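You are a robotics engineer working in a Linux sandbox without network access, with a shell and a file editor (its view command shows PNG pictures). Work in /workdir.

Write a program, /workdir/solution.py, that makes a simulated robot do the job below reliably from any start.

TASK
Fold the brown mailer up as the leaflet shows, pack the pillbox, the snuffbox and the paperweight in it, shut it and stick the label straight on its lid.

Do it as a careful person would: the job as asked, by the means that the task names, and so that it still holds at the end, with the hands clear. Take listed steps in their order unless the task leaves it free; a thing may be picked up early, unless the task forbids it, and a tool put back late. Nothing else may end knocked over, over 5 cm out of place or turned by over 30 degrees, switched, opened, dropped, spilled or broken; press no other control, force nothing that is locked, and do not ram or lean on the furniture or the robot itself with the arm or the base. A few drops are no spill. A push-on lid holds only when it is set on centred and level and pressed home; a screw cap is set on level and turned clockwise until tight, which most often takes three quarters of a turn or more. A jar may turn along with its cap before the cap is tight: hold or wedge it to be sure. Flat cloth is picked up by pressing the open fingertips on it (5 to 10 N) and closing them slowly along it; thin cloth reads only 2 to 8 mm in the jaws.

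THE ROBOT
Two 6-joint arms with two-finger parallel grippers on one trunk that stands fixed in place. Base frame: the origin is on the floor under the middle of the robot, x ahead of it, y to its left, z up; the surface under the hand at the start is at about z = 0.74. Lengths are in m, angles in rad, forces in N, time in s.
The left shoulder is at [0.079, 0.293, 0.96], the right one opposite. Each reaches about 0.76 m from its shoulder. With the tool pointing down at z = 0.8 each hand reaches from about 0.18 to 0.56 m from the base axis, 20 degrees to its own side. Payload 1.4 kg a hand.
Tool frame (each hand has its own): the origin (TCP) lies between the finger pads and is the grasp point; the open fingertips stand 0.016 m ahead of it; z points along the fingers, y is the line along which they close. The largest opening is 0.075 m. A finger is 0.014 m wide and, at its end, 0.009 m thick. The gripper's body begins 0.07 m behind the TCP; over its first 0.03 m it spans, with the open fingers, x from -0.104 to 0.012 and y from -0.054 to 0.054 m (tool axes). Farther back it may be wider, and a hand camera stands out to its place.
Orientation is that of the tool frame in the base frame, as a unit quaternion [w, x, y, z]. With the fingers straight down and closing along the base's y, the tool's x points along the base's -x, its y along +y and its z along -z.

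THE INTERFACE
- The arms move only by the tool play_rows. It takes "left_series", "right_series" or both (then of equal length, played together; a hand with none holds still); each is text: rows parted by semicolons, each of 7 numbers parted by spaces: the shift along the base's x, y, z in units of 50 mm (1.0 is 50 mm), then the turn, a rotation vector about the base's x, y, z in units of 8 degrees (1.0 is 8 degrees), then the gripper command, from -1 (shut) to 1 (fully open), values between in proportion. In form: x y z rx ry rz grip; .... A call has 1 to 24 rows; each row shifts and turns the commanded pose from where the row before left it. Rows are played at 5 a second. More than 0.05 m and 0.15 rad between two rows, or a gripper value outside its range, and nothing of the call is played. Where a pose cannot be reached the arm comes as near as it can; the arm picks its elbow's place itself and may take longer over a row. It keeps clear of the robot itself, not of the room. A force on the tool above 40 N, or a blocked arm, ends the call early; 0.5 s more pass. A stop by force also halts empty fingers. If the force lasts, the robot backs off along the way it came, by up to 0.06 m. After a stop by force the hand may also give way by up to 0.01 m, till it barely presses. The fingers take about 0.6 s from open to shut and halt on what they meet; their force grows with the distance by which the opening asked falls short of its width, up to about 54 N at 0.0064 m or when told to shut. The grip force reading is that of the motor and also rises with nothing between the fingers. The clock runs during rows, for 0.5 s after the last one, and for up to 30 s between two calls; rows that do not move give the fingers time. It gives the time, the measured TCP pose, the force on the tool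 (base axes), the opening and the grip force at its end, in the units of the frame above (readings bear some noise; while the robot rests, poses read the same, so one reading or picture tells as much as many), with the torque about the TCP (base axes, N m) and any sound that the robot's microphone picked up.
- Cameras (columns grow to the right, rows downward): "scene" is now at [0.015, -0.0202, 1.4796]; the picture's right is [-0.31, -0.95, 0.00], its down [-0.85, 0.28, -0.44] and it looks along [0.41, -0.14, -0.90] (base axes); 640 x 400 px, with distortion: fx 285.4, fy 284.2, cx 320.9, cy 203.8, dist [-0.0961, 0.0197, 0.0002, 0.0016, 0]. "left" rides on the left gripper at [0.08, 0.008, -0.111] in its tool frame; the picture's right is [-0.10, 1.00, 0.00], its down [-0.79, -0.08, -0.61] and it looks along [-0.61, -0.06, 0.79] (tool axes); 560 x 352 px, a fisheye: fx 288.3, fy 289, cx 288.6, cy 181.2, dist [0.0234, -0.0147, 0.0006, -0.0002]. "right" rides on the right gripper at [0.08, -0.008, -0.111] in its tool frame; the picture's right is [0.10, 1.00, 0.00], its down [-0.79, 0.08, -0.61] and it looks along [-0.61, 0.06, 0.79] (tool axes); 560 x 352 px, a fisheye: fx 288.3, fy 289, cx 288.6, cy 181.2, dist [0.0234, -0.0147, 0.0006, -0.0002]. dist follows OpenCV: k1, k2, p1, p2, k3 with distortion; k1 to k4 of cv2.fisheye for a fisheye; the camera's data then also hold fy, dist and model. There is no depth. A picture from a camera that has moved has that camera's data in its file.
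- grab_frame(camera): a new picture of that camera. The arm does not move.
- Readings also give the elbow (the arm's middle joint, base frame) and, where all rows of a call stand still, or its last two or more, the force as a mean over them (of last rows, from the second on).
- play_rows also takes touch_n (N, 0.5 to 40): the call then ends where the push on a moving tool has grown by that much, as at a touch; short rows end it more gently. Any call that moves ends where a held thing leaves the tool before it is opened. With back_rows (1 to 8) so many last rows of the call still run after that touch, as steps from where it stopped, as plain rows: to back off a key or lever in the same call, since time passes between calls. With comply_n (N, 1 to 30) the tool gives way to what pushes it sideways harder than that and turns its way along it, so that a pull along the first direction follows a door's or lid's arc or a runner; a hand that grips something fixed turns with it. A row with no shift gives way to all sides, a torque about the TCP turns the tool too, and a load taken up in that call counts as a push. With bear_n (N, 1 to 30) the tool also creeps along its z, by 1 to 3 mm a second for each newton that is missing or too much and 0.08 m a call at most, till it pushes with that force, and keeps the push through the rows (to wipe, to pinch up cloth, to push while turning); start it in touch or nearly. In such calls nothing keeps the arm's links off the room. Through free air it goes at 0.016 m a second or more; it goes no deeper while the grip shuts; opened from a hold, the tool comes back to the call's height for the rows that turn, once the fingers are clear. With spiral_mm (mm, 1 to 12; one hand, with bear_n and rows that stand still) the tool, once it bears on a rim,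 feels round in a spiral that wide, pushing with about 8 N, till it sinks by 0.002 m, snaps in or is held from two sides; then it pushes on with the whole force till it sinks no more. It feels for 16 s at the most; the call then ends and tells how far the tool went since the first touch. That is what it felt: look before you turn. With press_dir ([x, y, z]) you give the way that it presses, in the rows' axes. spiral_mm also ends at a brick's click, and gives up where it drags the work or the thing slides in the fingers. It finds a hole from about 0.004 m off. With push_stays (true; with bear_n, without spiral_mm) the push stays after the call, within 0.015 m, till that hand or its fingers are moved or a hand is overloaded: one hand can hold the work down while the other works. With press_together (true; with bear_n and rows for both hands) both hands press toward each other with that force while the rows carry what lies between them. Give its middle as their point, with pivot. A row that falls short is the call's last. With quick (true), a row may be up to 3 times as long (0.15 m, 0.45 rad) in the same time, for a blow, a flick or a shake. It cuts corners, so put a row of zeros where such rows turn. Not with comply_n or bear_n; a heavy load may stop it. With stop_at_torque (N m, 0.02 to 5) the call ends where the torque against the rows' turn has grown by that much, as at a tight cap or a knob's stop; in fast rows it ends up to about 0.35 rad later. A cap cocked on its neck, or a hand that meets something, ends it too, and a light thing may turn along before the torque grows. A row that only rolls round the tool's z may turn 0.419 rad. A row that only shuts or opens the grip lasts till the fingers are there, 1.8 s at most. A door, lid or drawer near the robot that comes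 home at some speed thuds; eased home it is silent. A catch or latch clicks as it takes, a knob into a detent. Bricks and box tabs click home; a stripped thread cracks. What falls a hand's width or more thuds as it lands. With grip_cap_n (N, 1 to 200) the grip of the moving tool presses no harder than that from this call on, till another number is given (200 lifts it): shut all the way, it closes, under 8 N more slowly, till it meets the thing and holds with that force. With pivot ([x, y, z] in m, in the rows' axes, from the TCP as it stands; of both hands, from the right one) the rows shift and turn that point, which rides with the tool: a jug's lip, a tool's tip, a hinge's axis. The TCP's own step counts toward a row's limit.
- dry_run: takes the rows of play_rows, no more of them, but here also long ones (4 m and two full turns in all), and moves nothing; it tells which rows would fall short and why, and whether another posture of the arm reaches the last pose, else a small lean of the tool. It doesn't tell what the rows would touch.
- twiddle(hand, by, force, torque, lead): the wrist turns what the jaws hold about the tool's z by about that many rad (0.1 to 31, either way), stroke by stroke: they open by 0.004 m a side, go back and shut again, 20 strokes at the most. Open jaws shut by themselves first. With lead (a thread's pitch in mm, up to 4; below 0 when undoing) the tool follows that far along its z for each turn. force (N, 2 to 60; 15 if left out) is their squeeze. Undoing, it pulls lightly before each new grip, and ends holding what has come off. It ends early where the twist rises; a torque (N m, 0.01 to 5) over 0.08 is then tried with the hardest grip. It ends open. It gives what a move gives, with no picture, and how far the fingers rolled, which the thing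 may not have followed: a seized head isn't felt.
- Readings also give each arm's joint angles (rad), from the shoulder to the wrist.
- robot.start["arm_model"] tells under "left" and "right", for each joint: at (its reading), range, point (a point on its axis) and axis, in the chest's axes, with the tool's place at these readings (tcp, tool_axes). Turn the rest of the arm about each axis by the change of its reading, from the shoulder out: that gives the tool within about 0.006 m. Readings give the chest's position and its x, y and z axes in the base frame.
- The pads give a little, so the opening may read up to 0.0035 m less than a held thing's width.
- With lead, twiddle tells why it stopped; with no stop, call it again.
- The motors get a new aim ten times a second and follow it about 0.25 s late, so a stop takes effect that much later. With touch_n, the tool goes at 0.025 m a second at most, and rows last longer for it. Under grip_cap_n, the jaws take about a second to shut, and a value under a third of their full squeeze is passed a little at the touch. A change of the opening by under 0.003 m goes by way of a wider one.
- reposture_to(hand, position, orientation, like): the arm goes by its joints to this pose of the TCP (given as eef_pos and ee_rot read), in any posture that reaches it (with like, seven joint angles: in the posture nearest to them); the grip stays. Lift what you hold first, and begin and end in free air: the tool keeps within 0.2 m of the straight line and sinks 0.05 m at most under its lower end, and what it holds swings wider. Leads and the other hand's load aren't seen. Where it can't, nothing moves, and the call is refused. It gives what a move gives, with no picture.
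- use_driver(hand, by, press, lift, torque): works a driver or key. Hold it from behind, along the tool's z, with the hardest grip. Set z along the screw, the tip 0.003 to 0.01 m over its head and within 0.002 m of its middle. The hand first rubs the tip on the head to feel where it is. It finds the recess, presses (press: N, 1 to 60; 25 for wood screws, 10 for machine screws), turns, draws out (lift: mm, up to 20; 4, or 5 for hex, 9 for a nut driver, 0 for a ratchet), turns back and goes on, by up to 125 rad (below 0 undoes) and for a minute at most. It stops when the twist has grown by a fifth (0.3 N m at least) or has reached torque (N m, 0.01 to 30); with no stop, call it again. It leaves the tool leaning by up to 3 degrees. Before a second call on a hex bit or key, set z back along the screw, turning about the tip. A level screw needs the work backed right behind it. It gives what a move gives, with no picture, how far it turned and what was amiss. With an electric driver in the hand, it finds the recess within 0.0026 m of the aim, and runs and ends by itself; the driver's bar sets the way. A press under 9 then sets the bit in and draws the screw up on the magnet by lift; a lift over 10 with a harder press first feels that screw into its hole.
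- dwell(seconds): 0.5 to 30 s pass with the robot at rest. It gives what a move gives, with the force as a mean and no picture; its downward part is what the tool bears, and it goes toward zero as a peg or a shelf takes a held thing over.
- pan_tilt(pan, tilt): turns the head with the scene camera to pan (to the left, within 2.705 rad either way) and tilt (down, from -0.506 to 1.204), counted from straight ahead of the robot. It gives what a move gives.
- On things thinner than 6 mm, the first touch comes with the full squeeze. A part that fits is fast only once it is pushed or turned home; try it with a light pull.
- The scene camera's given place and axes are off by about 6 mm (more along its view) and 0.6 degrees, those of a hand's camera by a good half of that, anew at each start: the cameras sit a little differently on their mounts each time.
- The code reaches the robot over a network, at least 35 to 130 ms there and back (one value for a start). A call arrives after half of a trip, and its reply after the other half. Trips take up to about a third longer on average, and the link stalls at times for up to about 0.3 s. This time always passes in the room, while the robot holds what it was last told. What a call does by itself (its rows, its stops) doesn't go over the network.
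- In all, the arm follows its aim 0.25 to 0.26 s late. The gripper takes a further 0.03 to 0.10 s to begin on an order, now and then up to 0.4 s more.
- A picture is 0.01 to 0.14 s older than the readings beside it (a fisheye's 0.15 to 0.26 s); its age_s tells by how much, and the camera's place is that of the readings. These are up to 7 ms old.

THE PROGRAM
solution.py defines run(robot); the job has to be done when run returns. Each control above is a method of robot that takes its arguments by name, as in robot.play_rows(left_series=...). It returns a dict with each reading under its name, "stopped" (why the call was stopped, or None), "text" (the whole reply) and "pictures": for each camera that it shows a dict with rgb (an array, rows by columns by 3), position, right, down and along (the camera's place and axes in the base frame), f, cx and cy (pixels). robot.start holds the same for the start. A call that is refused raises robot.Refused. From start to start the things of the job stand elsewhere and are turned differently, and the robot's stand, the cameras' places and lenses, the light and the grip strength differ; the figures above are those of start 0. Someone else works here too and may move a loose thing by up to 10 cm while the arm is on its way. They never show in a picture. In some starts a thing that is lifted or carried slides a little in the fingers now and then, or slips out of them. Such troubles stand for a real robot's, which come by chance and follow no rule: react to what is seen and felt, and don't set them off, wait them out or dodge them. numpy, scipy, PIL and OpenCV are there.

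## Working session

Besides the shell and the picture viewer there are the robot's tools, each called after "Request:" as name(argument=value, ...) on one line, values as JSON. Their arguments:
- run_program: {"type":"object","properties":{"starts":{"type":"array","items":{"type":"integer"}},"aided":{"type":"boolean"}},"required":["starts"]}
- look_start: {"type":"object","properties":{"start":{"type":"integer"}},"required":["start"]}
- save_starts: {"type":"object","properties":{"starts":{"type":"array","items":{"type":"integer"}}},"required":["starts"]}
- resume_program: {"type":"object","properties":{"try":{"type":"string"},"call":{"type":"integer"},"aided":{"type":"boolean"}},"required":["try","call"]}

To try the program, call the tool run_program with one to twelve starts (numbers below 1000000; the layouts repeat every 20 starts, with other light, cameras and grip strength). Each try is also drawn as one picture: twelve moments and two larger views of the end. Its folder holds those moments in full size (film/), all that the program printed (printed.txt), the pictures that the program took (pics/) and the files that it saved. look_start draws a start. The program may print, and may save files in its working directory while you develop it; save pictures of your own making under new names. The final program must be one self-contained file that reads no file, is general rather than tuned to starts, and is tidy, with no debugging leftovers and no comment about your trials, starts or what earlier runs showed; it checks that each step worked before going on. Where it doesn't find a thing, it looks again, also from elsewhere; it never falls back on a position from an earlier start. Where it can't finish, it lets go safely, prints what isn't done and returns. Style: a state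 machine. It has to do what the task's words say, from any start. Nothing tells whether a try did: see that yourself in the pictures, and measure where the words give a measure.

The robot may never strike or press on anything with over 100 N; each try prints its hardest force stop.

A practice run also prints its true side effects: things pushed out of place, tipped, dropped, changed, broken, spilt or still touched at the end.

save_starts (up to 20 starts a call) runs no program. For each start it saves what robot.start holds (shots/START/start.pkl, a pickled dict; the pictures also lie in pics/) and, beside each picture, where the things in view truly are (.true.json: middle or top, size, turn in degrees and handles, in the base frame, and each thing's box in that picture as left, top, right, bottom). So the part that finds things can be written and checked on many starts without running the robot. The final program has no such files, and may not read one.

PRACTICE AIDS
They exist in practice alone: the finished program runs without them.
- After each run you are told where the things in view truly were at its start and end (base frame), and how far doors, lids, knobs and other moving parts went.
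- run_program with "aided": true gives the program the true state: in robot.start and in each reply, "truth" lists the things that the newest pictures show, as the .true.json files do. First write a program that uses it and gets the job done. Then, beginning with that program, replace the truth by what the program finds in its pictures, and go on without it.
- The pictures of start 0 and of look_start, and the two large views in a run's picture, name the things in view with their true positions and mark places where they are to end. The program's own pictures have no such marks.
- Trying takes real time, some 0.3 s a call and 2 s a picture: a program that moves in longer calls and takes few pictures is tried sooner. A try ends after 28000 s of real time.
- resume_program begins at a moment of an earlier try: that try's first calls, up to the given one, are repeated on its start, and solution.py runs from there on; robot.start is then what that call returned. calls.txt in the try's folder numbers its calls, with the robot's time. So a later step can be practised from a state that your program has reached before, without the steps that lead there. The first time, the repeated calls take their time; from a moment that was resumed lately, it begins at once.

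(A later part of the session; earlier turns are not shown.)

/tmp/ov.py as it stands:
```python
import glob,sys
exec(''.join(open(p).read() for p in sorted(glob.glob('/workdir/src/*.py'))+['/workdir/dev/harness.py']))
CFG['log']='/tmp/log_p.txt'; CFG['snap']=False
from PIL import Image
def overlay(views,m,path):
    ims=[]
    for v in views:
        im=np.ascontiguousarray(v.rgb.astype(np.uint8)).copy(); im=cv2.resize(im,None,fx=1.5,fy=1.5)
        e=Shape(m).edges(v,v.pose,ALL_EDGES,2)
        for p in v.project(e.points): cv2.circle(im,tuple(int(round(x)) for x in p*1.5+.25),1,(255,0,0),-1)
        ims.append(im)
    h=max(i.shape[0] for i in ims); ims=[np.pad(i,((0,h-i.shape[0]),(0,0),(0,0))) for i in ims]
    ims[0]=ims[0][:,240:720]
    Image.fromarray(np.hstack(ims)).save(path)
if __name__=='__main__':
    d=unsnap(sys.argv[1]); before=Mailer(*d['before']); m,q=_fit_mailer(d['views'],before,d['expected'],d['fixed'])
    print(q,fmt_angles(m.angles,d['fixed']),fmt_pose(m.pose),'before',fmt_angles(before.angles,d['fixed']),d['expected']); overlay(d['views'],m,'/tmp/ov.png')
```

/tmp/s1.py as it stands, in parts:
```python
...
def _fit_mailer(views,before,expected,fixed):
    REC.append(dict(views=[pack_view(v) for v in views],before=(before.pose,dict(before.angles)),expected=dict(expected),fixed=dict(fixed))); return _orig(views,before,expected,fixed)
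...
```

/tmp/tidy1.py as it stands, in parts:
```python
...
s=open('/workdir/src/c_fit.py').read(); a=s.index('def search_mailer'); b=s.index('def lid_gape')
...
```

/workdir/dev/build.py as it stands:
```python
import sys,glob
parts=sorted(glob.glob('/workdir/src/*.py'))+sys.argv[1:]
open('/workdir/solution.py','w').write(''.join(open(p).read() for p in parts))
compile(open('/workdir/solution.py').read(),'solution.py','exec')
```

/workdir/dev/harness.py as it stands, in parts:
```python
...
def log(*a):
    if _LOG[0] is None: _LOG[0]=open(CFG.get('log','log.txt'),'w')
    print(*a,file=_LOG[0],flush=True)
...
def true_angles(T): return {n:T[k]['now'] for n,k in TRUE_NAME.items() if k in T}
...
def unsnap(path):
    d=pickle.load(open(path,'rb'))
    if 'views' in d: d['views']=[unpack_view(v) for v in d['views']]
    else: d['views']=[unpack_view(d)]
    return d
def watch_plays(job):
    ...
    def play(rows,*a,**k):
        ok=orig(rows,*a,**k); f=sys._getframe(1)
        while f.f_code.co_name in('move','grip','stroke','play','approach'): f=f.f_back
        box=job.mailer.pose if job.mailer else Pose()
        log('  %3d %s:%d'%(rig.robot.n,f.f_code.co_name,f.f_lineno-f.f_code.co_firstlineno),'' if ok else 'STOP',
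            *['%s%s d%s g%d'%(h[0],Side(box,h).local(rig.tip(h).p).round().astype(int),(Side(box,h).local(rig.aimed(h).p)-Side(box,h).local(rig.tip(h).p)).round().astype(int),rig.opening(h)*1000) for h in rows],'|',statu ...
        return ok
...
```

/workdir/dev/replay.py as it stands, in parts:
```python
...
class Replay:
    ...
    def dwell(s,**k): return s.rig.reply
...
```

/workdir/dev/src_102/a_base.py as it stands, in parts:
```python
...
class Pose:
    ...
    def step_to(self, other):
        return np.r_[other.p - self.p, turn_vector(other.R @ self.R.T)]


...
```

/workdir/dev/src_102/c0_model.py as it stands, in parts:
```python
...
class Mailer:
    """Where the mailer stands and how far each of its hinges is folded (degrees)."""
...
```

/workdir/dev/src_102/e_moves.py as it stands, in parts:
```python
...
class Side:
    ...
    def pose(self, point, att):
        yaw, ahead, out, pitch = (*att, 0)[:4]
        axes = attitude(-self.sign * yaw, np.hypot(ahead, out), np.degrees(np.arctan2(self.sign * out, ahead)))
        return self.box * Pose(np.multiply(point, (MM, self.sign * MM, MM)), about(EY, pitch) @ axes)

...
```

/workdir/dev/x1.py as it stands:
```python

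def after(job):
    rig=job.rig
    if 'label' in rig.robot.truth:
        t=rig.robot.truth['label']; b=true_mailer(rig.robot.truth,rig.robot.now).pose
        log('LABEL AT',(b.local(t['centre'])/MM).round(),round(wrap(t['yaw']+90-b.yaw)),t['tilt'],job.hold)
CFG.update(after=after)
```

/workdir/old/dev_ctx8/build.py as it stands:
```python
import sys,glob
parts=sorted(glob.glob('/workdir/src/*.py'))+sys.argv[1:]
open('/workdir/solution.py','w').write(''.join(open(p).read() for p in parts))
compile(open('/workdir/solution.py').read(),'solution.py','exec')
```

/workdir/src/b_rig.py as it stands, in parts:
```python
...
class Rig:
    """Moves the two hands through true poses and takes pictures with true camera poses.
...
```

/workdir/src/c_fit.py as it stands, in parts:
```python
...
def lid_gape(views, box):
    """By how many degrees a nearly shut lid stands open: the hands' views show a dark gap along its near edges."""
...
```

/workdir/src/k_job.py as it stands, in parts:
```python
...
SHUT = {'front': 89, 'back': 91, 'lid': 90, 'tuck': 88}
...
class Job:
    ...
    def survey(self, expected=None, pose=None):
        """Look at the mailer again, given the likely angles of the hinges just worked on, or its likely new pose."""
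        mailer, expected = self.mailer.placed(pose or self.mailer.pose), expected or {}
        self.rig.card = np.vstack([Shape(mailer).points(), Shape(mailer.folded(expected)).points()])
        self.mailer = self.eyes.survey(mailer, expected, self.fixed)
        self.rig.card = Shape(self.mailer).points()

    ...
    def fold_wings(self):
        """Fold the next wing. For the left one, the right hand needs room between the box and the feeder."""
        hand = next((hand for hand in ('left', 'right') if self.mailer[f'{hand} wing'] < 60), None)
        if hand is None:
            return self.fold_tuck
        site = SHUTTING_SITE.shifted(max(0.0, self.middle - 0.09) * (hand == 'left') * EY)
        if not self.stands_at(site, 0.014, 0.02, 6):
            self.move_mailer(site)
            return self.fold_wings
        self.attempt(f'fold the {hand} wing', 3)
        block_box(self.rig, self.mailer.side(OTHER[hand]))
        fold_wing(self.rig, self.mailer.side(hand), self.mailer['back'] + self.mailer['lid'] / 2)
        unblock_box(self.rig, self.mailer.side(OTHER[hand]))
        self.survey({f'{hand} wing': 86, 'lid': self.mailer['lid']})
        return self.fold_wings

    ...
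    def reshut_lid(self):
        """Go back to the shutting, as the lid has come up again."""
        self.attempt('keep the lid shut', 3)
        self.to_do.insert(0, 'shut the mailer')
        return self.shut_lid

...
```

```bash
cd /workdir; cat > /tmp/tk2.py <<'EOF'
import sys
exec(open('/tmp/ov.py').read().split("if __name__")[0])
import re
runs=sorted(glob.glob('runs/10[12]_*')+glob.glob('runs/09[56]_*'))[int(sys.argv[1])::2]
for r in runs:
    L=open(r+'/log.txt').read().split('\n'); out=r[5:]
    for st in ('== turn_box','== stick_label'):
        k=next((i for i,l in enumerate(L) if l.startswith(st)),None)
        if k is None: continue
        c=int(re.search(r'from call (\d+)',L[k]).group(1)); f=next((s for s in sorted(glob.glob(r+'/snap_*survey.pkl')) if int(s.split('_')[-2])>c),None)
        if not f: continue
        d=unsnap(f); before=Mailer(*d['before'])
        m,q=_fit_mailer(d['views'],before,SHUT,d['fixed']); t=true_angles(d['truth']); m0,q0=_fit_mailer(d['views'],before,{},d['fixed']); e=m0.pose.step_to(m.pose)
        out+=' || true %d %d %d %d | %d %d %d %d q%d g%d (%.1f %.1f %.1f)'%(t['front'],t['back'],t['lid'],t['tuck'],m['front'],m['back'],m['lid'],m['tuck'],q,lid_gape(d['views'][1:],m.pose),e[0]*1000,e[1]*1000,np.degrees(e[5]))
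    print(out,flush=True)
EOF
(python3 /tmp/tk2.py 0 > /tmp/tk0.txt &  python3 /tmp/tk2.py 1 > /tmp/tk1.txt; wait); sort /tmp/tk0.txt /tmp/tk1.txt
```

```text
095_start140 || true 89 91 91 88 | 88 90 91 84 q363 g-1 (0.1 -0.2 0.0) || true 89 91 91 88 | 88 90 90 84 q362 g-1 (0.1 -0.0 -0.0)
095_start141 || true 89 91 91 88 | 88 90 90 84 q344 g0 (0.0 -0.1 -0.0) || true 89 91 91 88 | 87 90 90 84 q318 g-1 (-0.1 0.0 -0.0)
095_start142 || true 89 90 91 87 | 89 90 91 84 q373 g-1 (0.1 -0.1 -0.0) || true 89 91 91 88 | 88 90 91 84 q368 g0 (0.0 -0.1 -0.0)
095_start143 || true 89 91 89 89 | 88 90 90 85 q366 g0 (-0.2 0.1 0.0) || true 89 91 91 88 | 88 90 90 85 q349 g-1 (-0.1 0.2 0.0)
095_start145 || true 89 89 93 86 | 89 88 93 82 q394 g-2 (0.0 -0.2 -0.0) || true 89 91 91 87 | 89 90 91 84 q383 g-1 (0.2 -0.1 -0.0)
095_start148 || true 89 91 91 88 | 88 90 91 84 q378 g-1 (0.1 -0.3 -0.0) || true 89 91 91 88 | 88 90 90 85 q371 g-1 (-0.1 -0.1 -0.0)
095_start149 || true 89 91 91 88 | 88 90 90 84 q368 g0 (0.0 -0.1 -0.0) || true 88 91 81 96 | 85 90 82 86 q349 g7 (-0.0 0.1 0.0)
095_start151 || true 89 91 91 88 | 89 90 90 85 q379 g-3 (0.2 -0.4 -0.0) || true 89 91 91 88 | 88 90 90 85 q369 g-1 (0.2 -0.2 -0.0)
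095_start152 || true 89 91 91 87 | 88 90 91 84 q363 g-1 (-0.0 0.1 0.0) || true 89 91 91 87 | 88 90 90 84 q359 g-1 (-0.0 0.0 -0.0)
095_start153 || true 89 91 91 88 | 88 90 91 84 q354 g0 (-0.0 0.1 0.0) || true 89 91 91 88 | 88 90 90 84 q347 g-1 (0.0 0.1 0.0)
095_start158 || true 83 84 91 85 | 83 84 92 76 q407 g4 (0.0 0.0 0.0) || true 83 86 95 82 | 83 86 91 78 q412 g-1 (-0.0 -0.1 -0.0)
095_start159 || true 89 90 91 87 | 89 90 91 84 q367 g0 (0.0 0.1 0.0) || true 89 91 91 88 | 88 90 91 84 q367 g0 (-0.1 0.0 -0.0)
096_start160 || true 89 91 91 88 | 88 90 91 85 q364 g-2 (0.0 -0.1 -0.1) || true 89 91 91 88 | 88 90 90 84 q333 g-1 (0.2 -0.2 -0.0)
096_start162 || true 89 91 91 88 | 88 90 91 84 q376 g-1 (0.0 -0.1 -0.0) || true 89 91 91 88 | 88 90 91 84 q364 g-1 (-0.2 -0.0 -0.1)
096_start164 || true 89 91 91 88 | 89 90 91 84 q371 g0 (0.2 -0.2 0.0) || true 89 91 91 88 | 88 90 91 84 q366 g-1 (-0.0 0.0 0.0)
096_start166 || true 89 91 91 88 | 89 90 91 84 q362 g0 (-0.0 -0.0 -0.0) || true 89 91 91 88 | 88 90 90 85 q314 g0 (0.0 -0.0 -0.0)
096_start167 || true 89 91 91 88 | 88 90 90 85 q345 g0 (0.0 -0.0 0.0) || true 88 91 91 88 | 88 90 90 84 q311 g0 (-0.2 0.1 -0.0)
096_start169 || true 89 91 91 88 | 88 90 90 84 q363 g0 (-0.1 -0.0 -0.0) || true 89 91 91 88 | 87 90 90 84 q370 g0 (-0.1 0.0 -0.0)
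096_start170 || true 89 89 92 86 | 88 89 92 83 q363 g-1 (0.0 -0.0 -0.0) || true 88 91 91 88 | 87 90 90 84 q359 g0 (0.1 0.1 0.0)
096_start172 || true 89 91 91 88 | 88 90 90 84 q357 g0 (0.0 0.1 0.0) || true 88 91 91 88 | 88 90 90 85 q350 g0 (-0.2 0.0 -0.0)
096_start174 || true 89 91 91 88 | 88 90 90 84 q380 g-1 (-0.2 0.3 0.0) || true 88 91 91 88 | 87 90 90 85 q328 g-1 (0.1 -0.1 -0.0)
096_start176 || true 89 91 91 88 | 89 90 91 84 q366 g-1 (0.1 -0.2 -0.0) || true 89 91 91 88 | 88 90 90 84 q352 g0 (0.0 -0.0 0.0)
096_start177 || true 91 89 93 86 | 90 89 92 82 q353 g-1 (0.1 -0.2 -0.0) || true 89 90 91 87 | 88 90 91 84 q332 g-1 (0.3 0.1 0.0)
096_start178 || true 89 91 91 88 | 88 90 91 84 q366 g0 (-0.1 0.3 0.1) || true 89 91 91 88 | 88 90 91 84 q367 g-1 (-0.0 -0.1 0.0)
101_start1007 || true 89 91 91 88 | 88 90 91 85 q357 g0 (0.0 -0.1 0.0) || true 88 91 91 88 | 88 90 91 84 q354 g0 (-0.0 0.0 -0.0)
101_start1019 || true 89 90 91 87 | 88 90 91 84 q352 g-1 (0.0 0.2 0.0) || true 88 91 91 88 | 87 90 91 84 q337 g0 (0.2 -0.1 0.0)
101_start181
101_start182 || true 89 90 91 87 | 89 90 91 84 q375 g-1 (0.1 -0.5 -0.0) || true 89 91 91 88 | 88 90 91 85 q376 g-1 (0.1 -0.0 -0.0)
101_start185 || true 89 91 91 88 | 89 90 91 84 q377 g-2 (0.2 -0.5 -0.0) || true 88 91 91 88 | 88 90 90 85 q377 g-1 (0.1 -0.1 0.0)
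101_start186 || true 89 90 92 87 | 89 90 91 84 q366 g0 (0.2 -0.3 -0.0) || true 89 91 91 88 | 88 90 90 84 q362 g-1 (0.0 0.0 -0.0)
101_start189 || true 89 91 91 88 | 88 90 91 84 q360 g0 (-0.0 -0.1 -0.0) || true 88 91 91 88 | 87 90 90 84 q342 g-1 (-0.1 -0.0 -0.0)
101_start190
101_start194 || true 89 91 91 88 | 88 90 91 84 q372 g0 (0.0 -0.0 0.0) || true 89 91 91 88 | 88 90 90 85 q358 g-1 (0.0 0.0 0.0)
101_start196 || true 89 91 91 88 | 88 90 91 84 q351 g-1 (-0.0 -0.3 -0.0) || true 89 91 91 88 | 88 90 90 84 q352 g0 (0.1 -0.1 0.0)
101_start197 || true 90 90 92 87 | 89 89 91 83 q354 g0 (0.0 -0.1 -0.0) || true 88 91 91 88 | 88 90 91 84 q353 g0 (0.1 0.1 0.0)
101_start198 || true 90 90 92 87 | 89 89 91 83 q358 g0 (0.1 -0.2 -0.0) || true 88 91 91 88 | 88 90 91 84 q356 g-1 (0.1 0.0 0.0)
102_start129 || true 89 91 91 88 | 88 90 90 84 q365 g0 (-0.0 -0.1 -0.0) || true 89 91 91 88 | 88 90 90 84 q358 g0 (-0.1 0.1 -0.0)
102_start141 || true 89 90 91 87 | 89 90 91 84 q360 g-1 (-0.0 -0.1 -0.0) || true 89 91 91 88 | 88 90 90 85 q352 g0 (0.1 0.0 0.0)
102_start149 || true 89 91 91 88 | 88 90 90 84 q373 g0 (0.0 -0.1 -0.0) || true 89 91 91 88 | 87 90 90 84 q366 g-1 (-0.1 0.1 -0.0)
102_start169 || true 89 91 90 89 | 87 90 90 84 q367 g0 (-0.1 0.1 -0.0) || true 89 91 90 89 | 87 90 90 84 q358 g-1 (0.0 -0.0 -0.0)
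102_start172 || true 89 91 91 88 | 88 90 90 84 q352 g0 (-0.0 0.1 -0.0) || true 90 91 59 63 | 86 90 59 64 q276 g0 (-0.2 0.3 0.0)
102_start181
102_start189 || true 89 91 91 88 | 88 90 91 84 q359 g-1 (-0.0 -0.1 -0.0) || true 89 91 86 92 | 86 91 86 85 q349 g1 (0.1 0.1 -0.0)
102_start190
102_start196 || true 89 91 91 88 | 88 90 91 84 q352 g-1 (0.0 -0.2 -0.0) || true 89 91 91 88 | 88 90 90 84 q352 g0 (-0.2 0.1 -0.0)
102_start197 || true 89 91 91 88 | 89 90 91 84 q354 g0 (-0.1 0.0 0.0) || true 89 91 91 88 | 88 90 91 84 q349 g0 (-0.1 -0.0 -0.0)
102_start206 || true 91 89 93 86 | 90 89 92 83 q356 g0 (0.0 -0.0 0.0) || true 89 90 91 87 | 88 90 91 84 q358 g0 (0.0 0.0 -0.0)
102_start214
```

```bash
cd /workdir; sed -i "s/'%s%s d%s g%d'%(h\[0\],/'%s%s d%s g%d\/%d'%(h[0],/; s/,rig.opening(h)\*1000) for h in rows\]/,rig.opening(h)*1000,rig.reply.get(h+'_grip_force',0)) for h in rows]/" dev/harness.py; grep -n "grip_force" dev/harness.py | cut -c1-80; python3 dev/build.py dev/harness.py dev/x1.py; (python3 dev/dry.py 14 > /tmp/dry14.txt 2>&1 &  python3 dev/dry.py 0 > /tmp/dry0.txt 2>&1; wait); grep -v "detour\|pick" /tmp/dry14.txt | cut -c1-150; echo; grep -v "detour\|pick" /tmp/dry0.txt | tail -12| cut -c1-150
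```

```text
77:            *['%s%s d%s g%d/%d'%(h[0],Side(box,h).local(rig.tip(h).p).round()
fold_sides/hold_down:7                 l.card -1(link)
fold_sides/leave_floor:2               l.card -1(link)
pack_things/shift_thing:5              l.lim 6(j4)
pack_things/fly:3                      l.lim 9(j4)
fold_wings/block_box:5                 r.feeder 6()
fold_wings/fold_wing:13                r.lim 5(j4) cmd 11(body) real 11(body)
shut_lid/hold_down:7                   l.card 0(tip/front)
stick_label/hold_down:7                l.card -2(tip/lid)
layout 14 middle 0.120 Hold(roll=90, slant=15, pitch=55) []

clear_table/fly:3                      l.block 2(cam)
fold_wings/fold_wing:13                l.lim 5(j4) real 11(cam)
shut_lid/hold_down:7                   l.card 0(tip/front)
stick_label/hold_down:7                l.card -2(tip/lid)
layout 0 middle 0.000 Hold(roll=-90, slant=0, pitch=55) []
```

```bash
cd /workdir; sed -i 's/max(0.0, self.middle - 0.09) \* (hand/max(0.0, self.middle - 0.075) * (hand/' src/k_job.py; python3 dev/build.py dev/harness.py dev/x1.py; (python3 dev/dry.py 14 > /tmp/dry14.txt 2>&1 &  python3 dev/dry.py 1 > /tmp/dry0.txt 2>&1; wait); grep -h "wings\|layout\|shut\|FAIL" /tmp/dry14.txt /tmp/dry0.txt | cut -c1-150; cp -r src dev/src_103
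```

```text
fold_wings/fold_wing:13                r.lim 5(j4) cmd 11(body) real 11(body)
    detour shut_lid hold_down left 11 13
shut_lid/hold_down:7                   l.card 0(tip/front)
layout 14 middle 0.120 Hold(roll=90, slant=15, pitch=55) []
fold_wings/fold_wing:13                r.lim 5(j4) cmd 11(body) real 11(body)
    detour shut_lid hold_down left 11 13
shut_lid/hold_down:7                   l.card 0(tip/front)
layout 1 middle 0.139 Hold(roll=90, slant=0, pitch=55) []
```

```bash
cd /workdir && ls dev | head -50 && wc -l solution.py && grep -n "harness\|truth" solution.py | head -10 && ls runs | tail -5
```

```text
a2.py
build.py
c1.py
c2.py
cal.pkl
cal2.pkl
camx.py
drift.py
dry.py
e0.py
e1.py
e2.py
e3.py
ev.py
ev2.py
fake.py
fing.py
fing2.py
fing3.py
fit0.py
fit1.py
fit2.py
fit3.py
fit4.py
fit5.py
fit6.py
g1.py
g10.py
g11.py
g12.py
g13.py
g14.py
g15.py
g2.py
g3.py
g4.py
g5.py
g6.py
g7.py
g8.py
g9.py
geo.py
h_lid_088.py
h_lid_091.py
harness.py
kin0.py
lg.sh
margins.py
mont.py
off.py
2794 solution.py
2656:CFG=dict(truth=True,stop=None,resume=None,snap=True)
2664:        s.r=robot; s.start=robot.start; s.Refused=robot.Refused; s.n=n; s.truth={}; s.now={}; s.clock=0; s.take(robot.start)
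2667:        if r.get('truth'):
2668:            s.now={t['name'].replace('brown mailer ',''):t for t in r['truth']}
2670:                if k in s.now and k in s.truth and k!='label':
2671:                    d=np.linalg.norm(np.subtract(s.now[k]['centre'],s.truth[k]['centre']))
2673:            s.truth.update(s.now)
2701:    s=rig.robot; m=true_mailer(s.truth,s.now)
2702:    return fmt_angles(true_angles(s.truth),hide)+(' | '+fmt_pose(m.pose)+(' t%d'%s.now['brown mailer']['tilt'] if s.now.get('brown mailer',{}).get('tilt') else '') if m else '')
2708:        pickle.dump(dict(views=[pack_view(v) for v in views],truth=rig.robot.truth,now=rig.robot.now,off=getattr(JOB[0],'off',Pose()),
102_start190
102_start196
102_start197
102_start206
102_start214
```

Request:
run_program(starts=[172,149,189,214,169,129,181,196,206,194,221,232], aided=true)

```text
start 172: the program ran to its end; ended at 1351 s after 590 calls; force stops 0; side effects: none; picture: runs/103_start172/film.png
truly, at the start (base frame, m): brown mailer middle [0.285, 0.063, 0.741], turned -117.0 degrees; pillbox middle [0.279, 0.43, 0.751], turned 85.0 degrees; brown mailer inside top [0.289, 0.061, 0.743], turned -117.0 degrees; snuffbox middle [0.295, 0.307, 0.751], turned -13.0 degrees; paperweight middle [0.383, 0.391, 0.751], turned -144.0 degrees; label middle [0.251, -0.25, 0.815], turned -125.0 degrees; label feeder middle [0.288, -0.276, 0.777], turned -125.0 degrees; brown mailer left inner wall middle [0.37, 0.23, 0.741], turned to -0.0 degrees (shut 90.0, open 0.0); brown mailer left front ear middle [0.27, 0.203, 0.741], turned to -0.0 degrees (shut 90.0, open 0.0); brown mailer left wall top middle [0.357, 0.203, 0.741], turned to -0.0 degrees (shut 90.0, open 0.0); brown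 mailer right lid wing middle [0.376, -0.103, 0.741], turned to 0.0 degrees (shut 90.0, open 0.0); brown mailer left outer wall middle [0.343, 0.175, 0.741], turned to -0.0 degrees (shut 90.0, open 0.0); brown mailer right inner wall middle [0.2, -0.103, 0.741], turned to 0.0 degrees (shut 90.0, open 0.0); brown mailer right back ear middle [0.301, -0.076, 0.741], turned to 0.0 degrees (shut 90.0, open 0.0); brown mailer right wall top middle [0.214, -0.076, 0.741], turned to -0.0 degrees (shut 90.0, open 0.0); brown mailer right outer wall middle [0.228, -0.049, 0.741], turned to -0.0 degrees (shut 90.0, open 0.0)
truly, at the end (base frame, m): brown mailer middle [0.411, -0.01, 0.741], turned -95.0 degrees; paperweight middle [0.415, 0.046, 0.754], turned -138.0 degrees; label middle [0.251, -0.25, 0.815], turned -125.0 degrees; brown mailer left wall top middle [0.42, 0.084, 0.797], turned to 82.7 degrees (shut 90.0, open 0.0); brown mailer right wall top middle [0.402, -0.105, 0.797], turned to 81.6 degrees (shut 90.0, open 0.0); brown mailer left lid wing middle [0.424, 0.076, 0.787], turned to 88.5 degrees (shut 90.0, open 0.0); brown mailer right lid wing middle [0.408, -0.098, 0.787], turned to 88.5 degrees (shut 90.0, open 0.0); label feeder middle [0.288, -0.276, 0.777], turned -125.0 degrees; brown mailer left outer wall middle [0.42, 0.088, 0.769], turned to 89.5 degrees (shut 90.0, open 0.0); brown mailer left inner wall middle [0.419, 0.081, 0.771], turned to 96.5 degrees (shut 90.0, open 0.0); brown mailer right outer wall middle [0.402, -0.109, 0.769], turned to 89.5 degrees (shut 90.0, open 0.0); brown mailer right inner wall middle [0.403, -0.101, 0.771], turned to 97.6 degrees (shut 90.0, open 0.0); brown mailer tuck flap middle [0.368, -0.006, 0.793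], turned to 91.5 degrees (shut 90.0, open 0.0); brown mailer lid middle [0.421, -0.011, 0.806], turned to 85.4 degrees (shut 90.0, open 0.0); brown mailer front wall middle [0.36, -0.006, 0.769], turned to 91.4 degrees (shut 90.0, open 0.0); brown mailer back wall middle [0.466, -0.015, 0.769], turned to 82.8 degrees (shut 90.0, open 0.0)
truly, parts that move: brown mailer left inner wall turns from 90 (shut) to 0 (open) degrees: -0 at the start, -0 to 111 on the way, 96.5 at the end; brown mailer left front ear turns from 90 (shut) to 0 (open) degrees: -0 at the start, -25.4 to 153.9 on the way, 89.4 at the end; brown mailer left wall top turns from 90 (shut) to 0 (open) degrees: -0 at the start, -1 to 99.1 on the way, 82.7 at the end; brown mailer right lid wing turns from 90 (shut) to 0 (open) degrees: 0 at the start, 0 to 145.8 on the way, 88.5 at the end; brown mailer left outer wall turns from 90 (shut) to 0 (open) degrees: -0 at the start, -0.1 to 90.5 on the way, 89.5 at the end; brown mailer right inner wall turns from 90 (shut) to 0 (open) degrees: 0 at the start, 0 to 111.1 on the way, 97.6 at the end; brown mailer right back ear turns from 90 (shut) to 0 (open) degrees: 0 at the start, -34.8 to 151.6 on the way, 89.5 at the end; brown mailer right wall top turns from 90 (shut) to 0 (open) degrees: -0 at the start, -0.5 to 98.7 on the way, 81.6 at the end
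FAILURE shut_lid could not shut the lid
end t=1350 cpu=159 F=91 B=83 lid=85 tuck=92 Lw=88 Rw=88 | (411.0 -10.3 -5.2)

start 149: the program ran to its end; ended at 1090 s after 534 calls; force stops 2, the hardest at 40 N; side effects: none; picture: runs/103_start149/film.png
truly, at the start (base frame, m): brown mailer middle [0.344, 0.06, 0.741], turned -75.0 degrees; pillbox middle [0.632, 0.274, 0.751], turned 78.0 degrees; brown mailer inside top [0.348, 0.061, 0.743], turned -75.0 degrees; snuffbox middle [0.359, 0.376, 0.751], turned 16.0 degrees; paperweight middle [0.433, 0.281, 0.751], turned -127.0 degrees; label middle [0.403, -0.24, 0.815], turned -123.0 degrees; brown mailer right front ear middle [0.299, -0.073, 0.741], turned to -0.0 degrees (shut 90.0, open 0.0); brown mailer front wall middle [0.268, 0.04, 0.741], turned to 0.0 degrees (shut 90.0, open 0.0); brown mailer right outer wall middle [0.376, -0.062, 0.741], turned to -0.0 degrees (shut 90.0, open 0.0); brown mailer right wall top middle [0.384, -0.092, 0.741], turned to -0.0 degrees (shut 90.0, open 0.0); brown mailer right inner wall middle [0.392, -0.121, 0.741], turned to 0.0 degrees (shut 90.0, open 0.0); brown mailer left wall top middle [0.304, 0.212, 0.741], turned to -0.0 degrees (shut 90.0, open 0.0); brown mailer left inner wall middle [0.296, 0.241, 0.741], turned to -0.0 degrees (shut 90.0, open 0.0); brown mailer left outer wall middle [0.312, 0.182, 0.741], turned to -0.0 degrees (shut 90.0, open 0.0); brown mailer left front ear middle [0.239, 0.154, 0.741], turned to -0.0 degrees (shut 90.0, open 0.0); brown mailer right back ear middle [0.449, -0.034, 0.741], turned to 0.0 degrees (shut 90.0, open 0.0)
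truly, at the end (base frame, m): label middle [0.43, -0.029, 0.796], turned -60.0 degrees; label feeder middle [0.441, -0.264, 0.777], turned -123.0 degrees; brown mailer left wall top middle [0.373, 0.074, 0.797], turned to 81.0 degrees (shut 90.0, open 0.0); brown mailer left outer wall middle [0.371, 0.077, 0.769], turned to 89.6 degrees (shut 90.0, open 0.0); brown mailer left inner wall middle [0.374, 0.071, 0.771], turned to 98.1 degrees (shut 90.0, open 0.0); brown mailer left lid wing middle [0.377, 0.068, 0.774], turned to 88.9 degrees (shut 90.0, open 0.0); brown mailer right wall top middle [0.466, -0.092, 0.797], turned to 84.3 degrees (shut 90.0, open 0.0); brown mailer right outer wall middle [0.467, -0.095, 0.769], turned to 89.5 degrees (shut 90.0, open 0.0); brown mailer right inner wall middle [0.464, -0.089, 0.77], turned to 94.9 degrees (shut 90.0, open 0.0)
truly, parts that move: brown mailer right front ear turns from 90 (shut) to 0 (open) degrees: -0 at the start, -24.6 to 145.5 on the way, 89.4 at the end; brown mailer front wall turns from 90 (shut) to 0 (open) degrees: 0 at the start, 0 to 147.1 on the way, 89 at the end; brown mailer right outer wall turns from 90 (shut) to 0 (open) degrees: -0 at the start, -0 to 90.5 on the way, 89.5 at the end; brown mailer right wall top turns from 90 (shut) to 0 (open) degrees: -0 at the start, -0.5 to 96.8 on the way, 84.3 at the end; brown mailer right inner wall turns from 90 (shut) to 0 (open) degrees: 0 at the start, 0 to 110.2 on the way, 94.9 at the end; brown mailer left wall top turns from 90 (shut) to 0 (open) degrees: -0 at the start, -0.8 to 97.4 on the way, 81 at the end; brown mailer left inner wall turns from 90 (shut) to 0 (open) degrees: -0 at the start, -0.1 to 110.3 on the way, 98.1 at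 the end; brown mailer left outer wall turns from 90 (shut) to 0 (open) degrees: -0 at the start, -0.1 to 90.5 on the way, 89.6 at the end
end t=1090 cpu=118 F=89 B=91 lid=91 tuck=88 Lw=89 Rw=89 | (419.2 -9.0 29.3)

start 189: the program ran to its end; ended at 1056 s after 522 calls; force stops 1, the hardest at 40 N; side effects: none; picture: runs/103_start189/film.png
truly, at the start (base frame, m): brown mailer middle [0.344, 0.06, 0.741], turned -75.0 degrees; pillbox middle [0.632, 0.274, 0.751], turned 78.0 degrees; brown mailer inside top [0.348, 0.061, 0.743], turned -75.0 degrees; snuffbox middle [0.359, 0.376, 0.751], turned 16.0 degrees; paperweight middle [0.433, 0.281, 0.751], turned -127.0 degrees; label middle [0.403, -0.24, 0.815], turned -123.0 degrees; brown mailer right front ear middle [0.299, -0.073, 0.741], turned to -0.0 degrees (shut 90.0, open 0.0); brown mailer front wall middle [0.268, 0.04, 0.741], turned to 0.0 degrees (shut 90.0, open 0.0); brown mailer right outer wall middle [0.376, -0.062, 0.741], turned to -0.0 degrees (shut 90.0, open 0.0); brown mailer right wall top middle [0.384, -0.092, 0.741], turned to -0.0 degrees (shut 90.0, open 0.0); brown mailer right inner wall middle [0.392, -0.121, 0.741], turned to 0.0 degrees (shut 90.0, open 0.0); brown mailer right back ear middle [0.449, -0.034, 0.741], turned to 0.0 degrees (shut 90.0, open 0.0); brown mailer left inner wall middle [0.296, 0.241, 0.741], turned to -0.0 degrees (shut 90.0, open 0.0); brown mailer left front ear middle [0.239, 0.154, 0.741], turned to -0.0 degrees (shut 90.0, open 0.0); brown mailer back wall middle [0.421, 0.08, 0.741], turned to -0.0 degrees (shut 90.0, open 0.0); brown mailer left wall top middle [0.304, 0.212, 0.741], turned to -0.0 degrees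 (shut 90.0, open 0.0)
truly, at the end (base frame, m): label middle [0.424, -0.028, 0.796], turned -59.0 degrees; label feeder middle [0.442, -0.264, 0.777], turned -123.0 degrees; brown mailer left wall top middle [0.362, 0.078, 0.797], turned to 81.0 degrees (shut 90.0, open 0.0); brown mailer left outer wall middle [0.361, 0.081, 0.769], turned to 89.6 degrees (shut 90.0, open 0.0); brown mailer left inner wall middle [0.364, 0.075, 0.771], turned to 98.1 degrees (shut 90.0, open 0.0); brown mailer left lid wing middle [0.367, 0.072, 0.774], turned to 88.9 degrees (shut 90.0, open 0.0); brown mailer right wall top middle [0.457, -0.087, 0.797], turned to 82.6 degrees (shut 90.0, open 0.0); brown mailer right outer wall middle [0.459, -0.09, 0.769], turned to 89.5 degrees (shut 90.0, open 0.0); brown mailer right inner wall middle [0.455, -0.083, 0.771], turned to 96.6 degrees (shut 90.0, open 0.0)
truly, parts that move: brown mailer right front ear turns from 90 (shut) to 0 (open) degrees: -0 at the start, -25.8 to 147.2 on the way, 89.4 at the end; brown mailer front wall turns from 90 (shut) to 0 (open) degrees: 0 at the start, 0 to 147.5 on the way, 89 at the end; brown mailer right outer wall turns from 90 (shut) to 0 (open) degrees: -0 at the start, -0 to 90.5 on the way, 89.5 at the end; brown mailer right wall top turns from 90 (shut) to 0 (open) degrees: -0 at the start, -0.4 to 99.3 on the way, 82.6 at the end; brown mailer right inner wall turns from 90 (shut) to 0 (open) degrees: 0 at the start, 0 to 110.2 on the way, 96.6 at the end; brown mailer right back ear turns from 90 (shut) to 0 (open) degrees: 0 at the start, -41.6 to 150.4 on the way, 89.5 at the end; brown mailer left inner wall turns from 90 (shut) to 0 (open) degrees: -0 at the start, -0 to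 110.4 on the way, 98.1 at the end; brown mailer left front ear turns from 90 (shut) to 0 (open) degrees: -0 at the start, -25.8 to 159.2 on the way, 89.4 at the end
end t=1056 cpu=117 F=89 B=91 lid=91 tuck=88 Lw=89 Rw=89 | (409.7 -4.3 29.9)

start 214: the program ran to its end; ended at 1146 s after 575 calls; force stops 1, the hardest at 40 N; side effects: none; picture: runs/103_start214/film.png
truly, at the start (base frame, m): brown mailer middle [0.208, 0.09, 0.741], turned -90.0 degrees; pillbox middle [0.218, 0.499, 0.751], turned -69.0 degrees; brown mailer inside top [0.212, 0.09, 0.743], turned -90.0 degrees; snuffbox middle [0.355, 0.329, 0.751], turned 148.0 degrees; paperweight middle [0.376, 0.444, 0.751], turned 172.0 degrees; label middle [0.334, -0.255, 0.815], turned -115.0 degrees; brown mailer right back ear middle [0.285, -0.027, 0.741], turned to 0.0 degrees (shut 90.0, open 0.0); brown mailer back wall middle [0.287, 0.09, 0.741], turned to -0.0 degrees (shut 90.0, open 0.0); brown mailer right outer wall middle [0.208, -0.036, 0.741], turned to -0.0 degrees (shut 90.0, open 0.0); brown mailer right lid wing middle [0.365, -0.017, 0.741], turned to 0.0 degrees (shut 90.0, open 0.0); brown mailer right wall top middle [0.208, -0.067, 0.741], turned to -0.0 degrees (shut 90.0, open 0.0); brown mailer lid middle [0.364, 0.09, 0.741], turned to -0.0 degrees (shut 90.0, open 0.0); brown mailer right inner wall middle [0.208, -0.097, 0.741], turned to 0.0 degrees (shut 90.0, open 0.0); brown mailer front wall middle [0.129, 0.09, 0.741], turned to -0.0 degrees (shut 90.0, open 0.0); brown mailer left inner wall middle [0.208, 0.277, 0.741], turned to 0.0 degrees (shut 90.0, open 0.0); brown mailer tuck flap middle [0.438, 0.09, 0.741], turned to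 -0.0 degrees (shut 90.0, open 0.0)
truly, at the end (base frame, m): label middle [0.424, -0.031, 0.796], turned -60.0 degrees; label feeder middle [0.376, -0.275, 0.777], turned -115.0 degrees; brown mailer left wall top middle [0.361, 0.073, 0.797], turned to 81.2 degrees (shut 90.0, open 0.0); brown mailer left outer wall middle [0.359, 0.076, 0.769], turned to 89.6 degrees (shut 90.0, open 0.0); brown mailer left inner wall middle [0.363, 0.07, 0.771], turned to 97.9 degrees (shut 90.0, open 0.0); brown mailer left lid wing middle [0.365, 0.067, 0.774], turned to 88.9 degrees (shut 90.0, open 0.0); brown mailer right wall top middle [0.456, -0.091, 0.797], turned to 83.7 degrees (shut 90.0, open 0.0); brown mailer right outer wall middle [0.458, -0.094, 0.769], turned to 89.5 degrees (shut 90.0, open 0.0); brown mailer right inner wall middle [0.454, -0.088, 0.771], turned to 95.5 degrees (shut 90.0, open 0.0)
truly, parts that move: brown mailer right back ear turns from 90 (shut) to 0 (open) degrees: 0 at the start, -33.9 to 147.6 on the way, 89.4 at the end; brown mailer back wall turns from 90 (shut) to 0 (open) degrees: -0 at the start, -0 to 148.2 on the way, 91.4 at the end; brown mailer right outer wall turns from 90 (shut) to 0 (open) degrees: -0 at the start, -0.1 to 90.6 on the way, 89.5 at the end; brown mailer right lid wing turns from 90 (shut) to 0 (open) degrees: 0 at the start, 0 to 145.9 on the way, 88.9 at the end; brown mailer right wall top turns from 90 (shut) to 0 (open) degrees: -0 at the start, -0.5 to 98.6 on the way, 83.7 at the end; brown mailer lid turns from 90 (shut) to 0 (open) degrees: -0 at the start, -1.9 to 91.5 on the way, 91.2 at the end; brown mailer right inner wall turns from 90 (shut) to 0 (open) degrees: 0 at the start, 0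 to 113.4 on the way, 95.5 at the end; brown mailer front wall turns from 90 (shut) to 0 (open) degrees: -0 at the start, -0 to 146.1 on the way, 89 at the end
end t=1145 cpu=124 F=89 B=91 lid=91 tuck=88 Lw=89 Rw=89 | (408.5 -9.0 30.1)

start 169: the program ran to its end; ended at 1179 s after 584 calls; force stops 0; side effects: none; picture: runs/103_start169/film.png
truly, at the start (base frame, m): brown mailer middle [0.344, 0.06, 0.741], turned -75.0 degrees; pillbox middle [0.632, 0.274, 0.751], turned 78.0 degrees; brown mailer inside top [0.348, 0.061, 0.743], turned -75.0 degrees; snuffbox middle [0.359, 0.376, 0.751], turned 16.0 degrees; paperweight middle [0.433, 0.281, 0.751], turned -127.0 degrees; label middle [0.403, -0.24, 0.815], turned -123.0 degrees; brown mailer right front ear middle [0.299, -0.073, 0.741], turned to -0.0 degrees (shut 90.0, open 0.0); brown mailer front wall middle [0.268, 0.04, 0.741], turned to 0.0 degrees (shut 90.0, open 0.0); brown mailer left inner wall middle [0.296, 0.241, 0.741], turned to -0.0 degrees (shut 90.0, open 0.0); brown mailer right outer wall middle [0.376, -0.062, 0.741], turned to -0.0 degrees (shut 90.0, open 0.0); brown mailer left wall top middle [0.304, 0.212, 0.741], turned to -0.0 degrees (shut 90.0, open 0.0); brown mailer right wall top middle [0.384, -0.092, 0.741], turned to -0.0 degrees (shut 90.0, open 0.0); brown mailer left outer wall middle [0.312, 0.182, 0.741], turned to -0.0 degrees (shut 90.0, open 0.0); brown mailer right inner wall middle [0.392, -0.121, 0.741], turned to 0.0 degrees (shut 90.0, open 0.0); brown mailer left front ear middle [0.239, 0.154, 0.741], turned to -0.0 degrees (shut 90.0, open 0.0); brown mailer left back ear middle [0.389, 0.193, 0.741], turned to 0.0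 degrees (shut 90.0, open 0.0)
truly, at the end (base frame, m): label middle [0.435, -0.011, 0.796], turned -62.0 degrees; label feeder middle [0.442, -0.264, 0.777], turned -123.0 degrees; brown mailer left wall top middle [0.377, 0.094, 0.797], turned to 81.0 degrees (shut 90.0, open 0.0); brown mailer left outer wall middle [0.376, 0.097, 0.769], turned to 89.6 degrees (shut 90.0, open 0.0); brown mailer left inner wall middle [0.379, 0.091, 0.771], turned to 98.2 degrees (shut 90.0, open 0.0); brown mailer left lid wing middle [0.382, 0.088, 0.774], turned to 88.9 degrees (shut 90.0, open 0.0); brown mailer right wall top middle [0.471, -0.071, 0.797], turned to 83.0 degrees (shut 90.0, open 0.0); brown mailer right outer wall middle [0.473, -0.074, 0.769], turned to 89.5 degrees (shut 90.0, open 0.0); brown mailer right inner wall middle [0.469, -0.068, 0.771], turned to 96.2 degrees (shut 90.0, open 0.0)
truly, parts that move: brown mailer right front ear turns from 90 (shut) to 0 (open) degrees: -0 at the start, -24.6 to 147.9 on the way, 89.4 at the end; brown mailer front wall turns from 90 (shut) to 0 (open) degrees: 0 at the start, 0 to 147.1 on the way, 89 at the end; brown mailer left inner wall turns from 90 (shut) to 0 (open) degrees: -0 at the start, -0 to 110.6 on the way, 98.2 at the end; brown mailer right outer wall turns from 90 (shut) to 0 (open) degrees: -0 at the start, -0 to 90.5 on the way, 89.5 at the end; brown mailer left wall top turns from 90 (shut) to 0 (open) degrees: -0 at the start, -0.8 to 98.9 on the way, 81 at the end; brown mailer right wall top turns from 90 (shut) to 0 (open) degrees: -0 at the start, -0.5 to 98.6 on the way, 83 at the end; brown mailer left outer wall turns from 90 (shut) to 0 (open) degrees: -0 at the start,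 -0.2 to 90.5 on the way, 89.6 at the end; brown mailer right inner wall turns from 90 (shut) to 0 (open) degrees: 0 at the start, 0 to 109.6 on the way, 96.2 at the end
end t=1178 cpu=128 F=89 B=91 lid=91 tuck=88 Lw=89 Rw=89 | (424.2 11.5 29.6)

start 129: the program ran to its end; ended at 1068 s after 514 calls; force stops 0; side effects: none; picture: runs/103_start129/film.png
truly, at the start (base frame, m): brown mailer middle [0.344, 0.06, 0.741], turned -75.0 degrees; pillbox middle [0.632, 0.274, 0.751], turned 78.0 degrees; brown mailer inside top [0.348, 0.061, 0.743], turned -75.0 degrees; snuffbox middle [0.359, 0.376, 0.751], turned 16.0 degrees; paperweight middle [0.433, 0.281, 0.751], turned -127.0 degrees; label middle [0.403, -0.24, 0.815], turned -123.0 degrees; brown mailer left inner wall middle [0.296, 0.241, 0.741], turned to -0.0 degrees (shut 90.0, open 0.0); brown mailer left wall top middle [0.304, 0.212, 0.741], turned to -0.0 degrees (shut 90.0, open 0.0); brown mailer left outer wall middle [0.312, 0.182, 0.741], turned to -0.0 degrees (shut 90.0, open 0.0); brown mailer left back ear middle [0.389, 0.193, 0.741], turned to 0.0 degrees (shut 90.0, open 0.0); brown mailer left front ear middle [0.239, 0.154, 0.741], turned to -0.0 degrees (shut 90.0, open 0.0); label feeder middle [0.442, -0.264, 0.777], turned -123.0 degrees; brown mailer left lid wing middle [0.469, 0.203, 0.741], turned to 0.0 degrees (shut 90.0, open 0.0); brown mailer back wall middle [0.421, 0.08, 0.741], turned to -0.0 degrees (shut 90.0, open 0.0); brown mailer front wall middle [0.268, 0.04, 0.741], turned to 0.0 degrees (shut 90.0, open 0.0); brown mailer lid middle [0.495, 0.1, 0.741], turned to -0.0 degrees (shut 90.0, open 0.0)
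truly, at the end (base frame, m): label middle [0.43, -0.027, 0.796], turned -59.0 degrees; label feeder middle [0.442, -0.264, 0.777], turned -123.0 degrees; brown mailer left wall top middle [0.375, 0.078, 0.797], turned to 81.1 degrees (shut 90.0, open 0.0); brown mailer left outer wall middle [0.373, 0.081, 0.769], turned to 89.6 degrees (shut 90.0, open 0.0); brown mailer left inner wall middle [0.377, 0.075, 0.771], turned to 98.1 degrees (shut 90.0, open 0.0); brown mailer left lid wing middle [0.379, 0.072, 0.774], turned to 88.9 degrees (shut 90.0, open 0.0); brown mailer right wall top middle [0.466, -0.089, 0.797], turned to 84.5 degrees (shut 90.0, open 0.0); brown mailer right outer wall middle [0.468, -0.092, 0.769], turned to 89.5 degrees (shut 90.0, open 0.0); brown mailer right inner wall middle [0.464, -0.085, 0.77], turned to 94.7 degrees (shut 90.0, open 0.0)
truly, parts that move: brown mailer left inner wall turns from 90 (shut) to 0 (open) degrees: -0 at the start, -0 to 109.7 on the way, 98.1 at the end; brown mailer left wall top turns from 90 (shut) to 0 (open) degrees: -0 at the start, -0.9 to 97.9 on the way, 81.1 at the end; brown mailer left outer wall turns from 90 (shut) to 0 (open) degrees: -0 at the start, -0.1 to 90.5 on the way, 89.6 at the end; brown mailer left back ear turns from 90 (shut) to 0 (open) degrees: 0 at the start, -32.6 to 150.8 on the way, 89.4 at the end; brown mailer left front ear turns from 90 (shut) to 0 (open) degrees: -0 at the start, -27.1 to 157.5 on the way, 89.4 at the end; brown mailer left lid wing turns from 90 (shut) to 0 (open) degrees: 0 at the start, -0.5 to 145.3 on the way, 88.9 at the end; brown mailer back wall turns from 90 (shut) to 0 (open) degrees: -0 at the start, -0 to 147.4 on the way, 91.4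 at the end; brown mailer front wall turns from 90 (shut) to 0 (open) degrees: 0 at the start, 0 to 147.9 on the way, 88.7 at the end
end t=1067 cpu=112 F=89 B=91 lid=91 tuck=88 Lw=89 Rw=89 | (420.5 -5.3 28.6)

start 181: the program ran to its end; ended at 1068 s after 524 calls; force stops 1, the hardest at 40 N; side effects: none; picture: runs/103_start181/film.png
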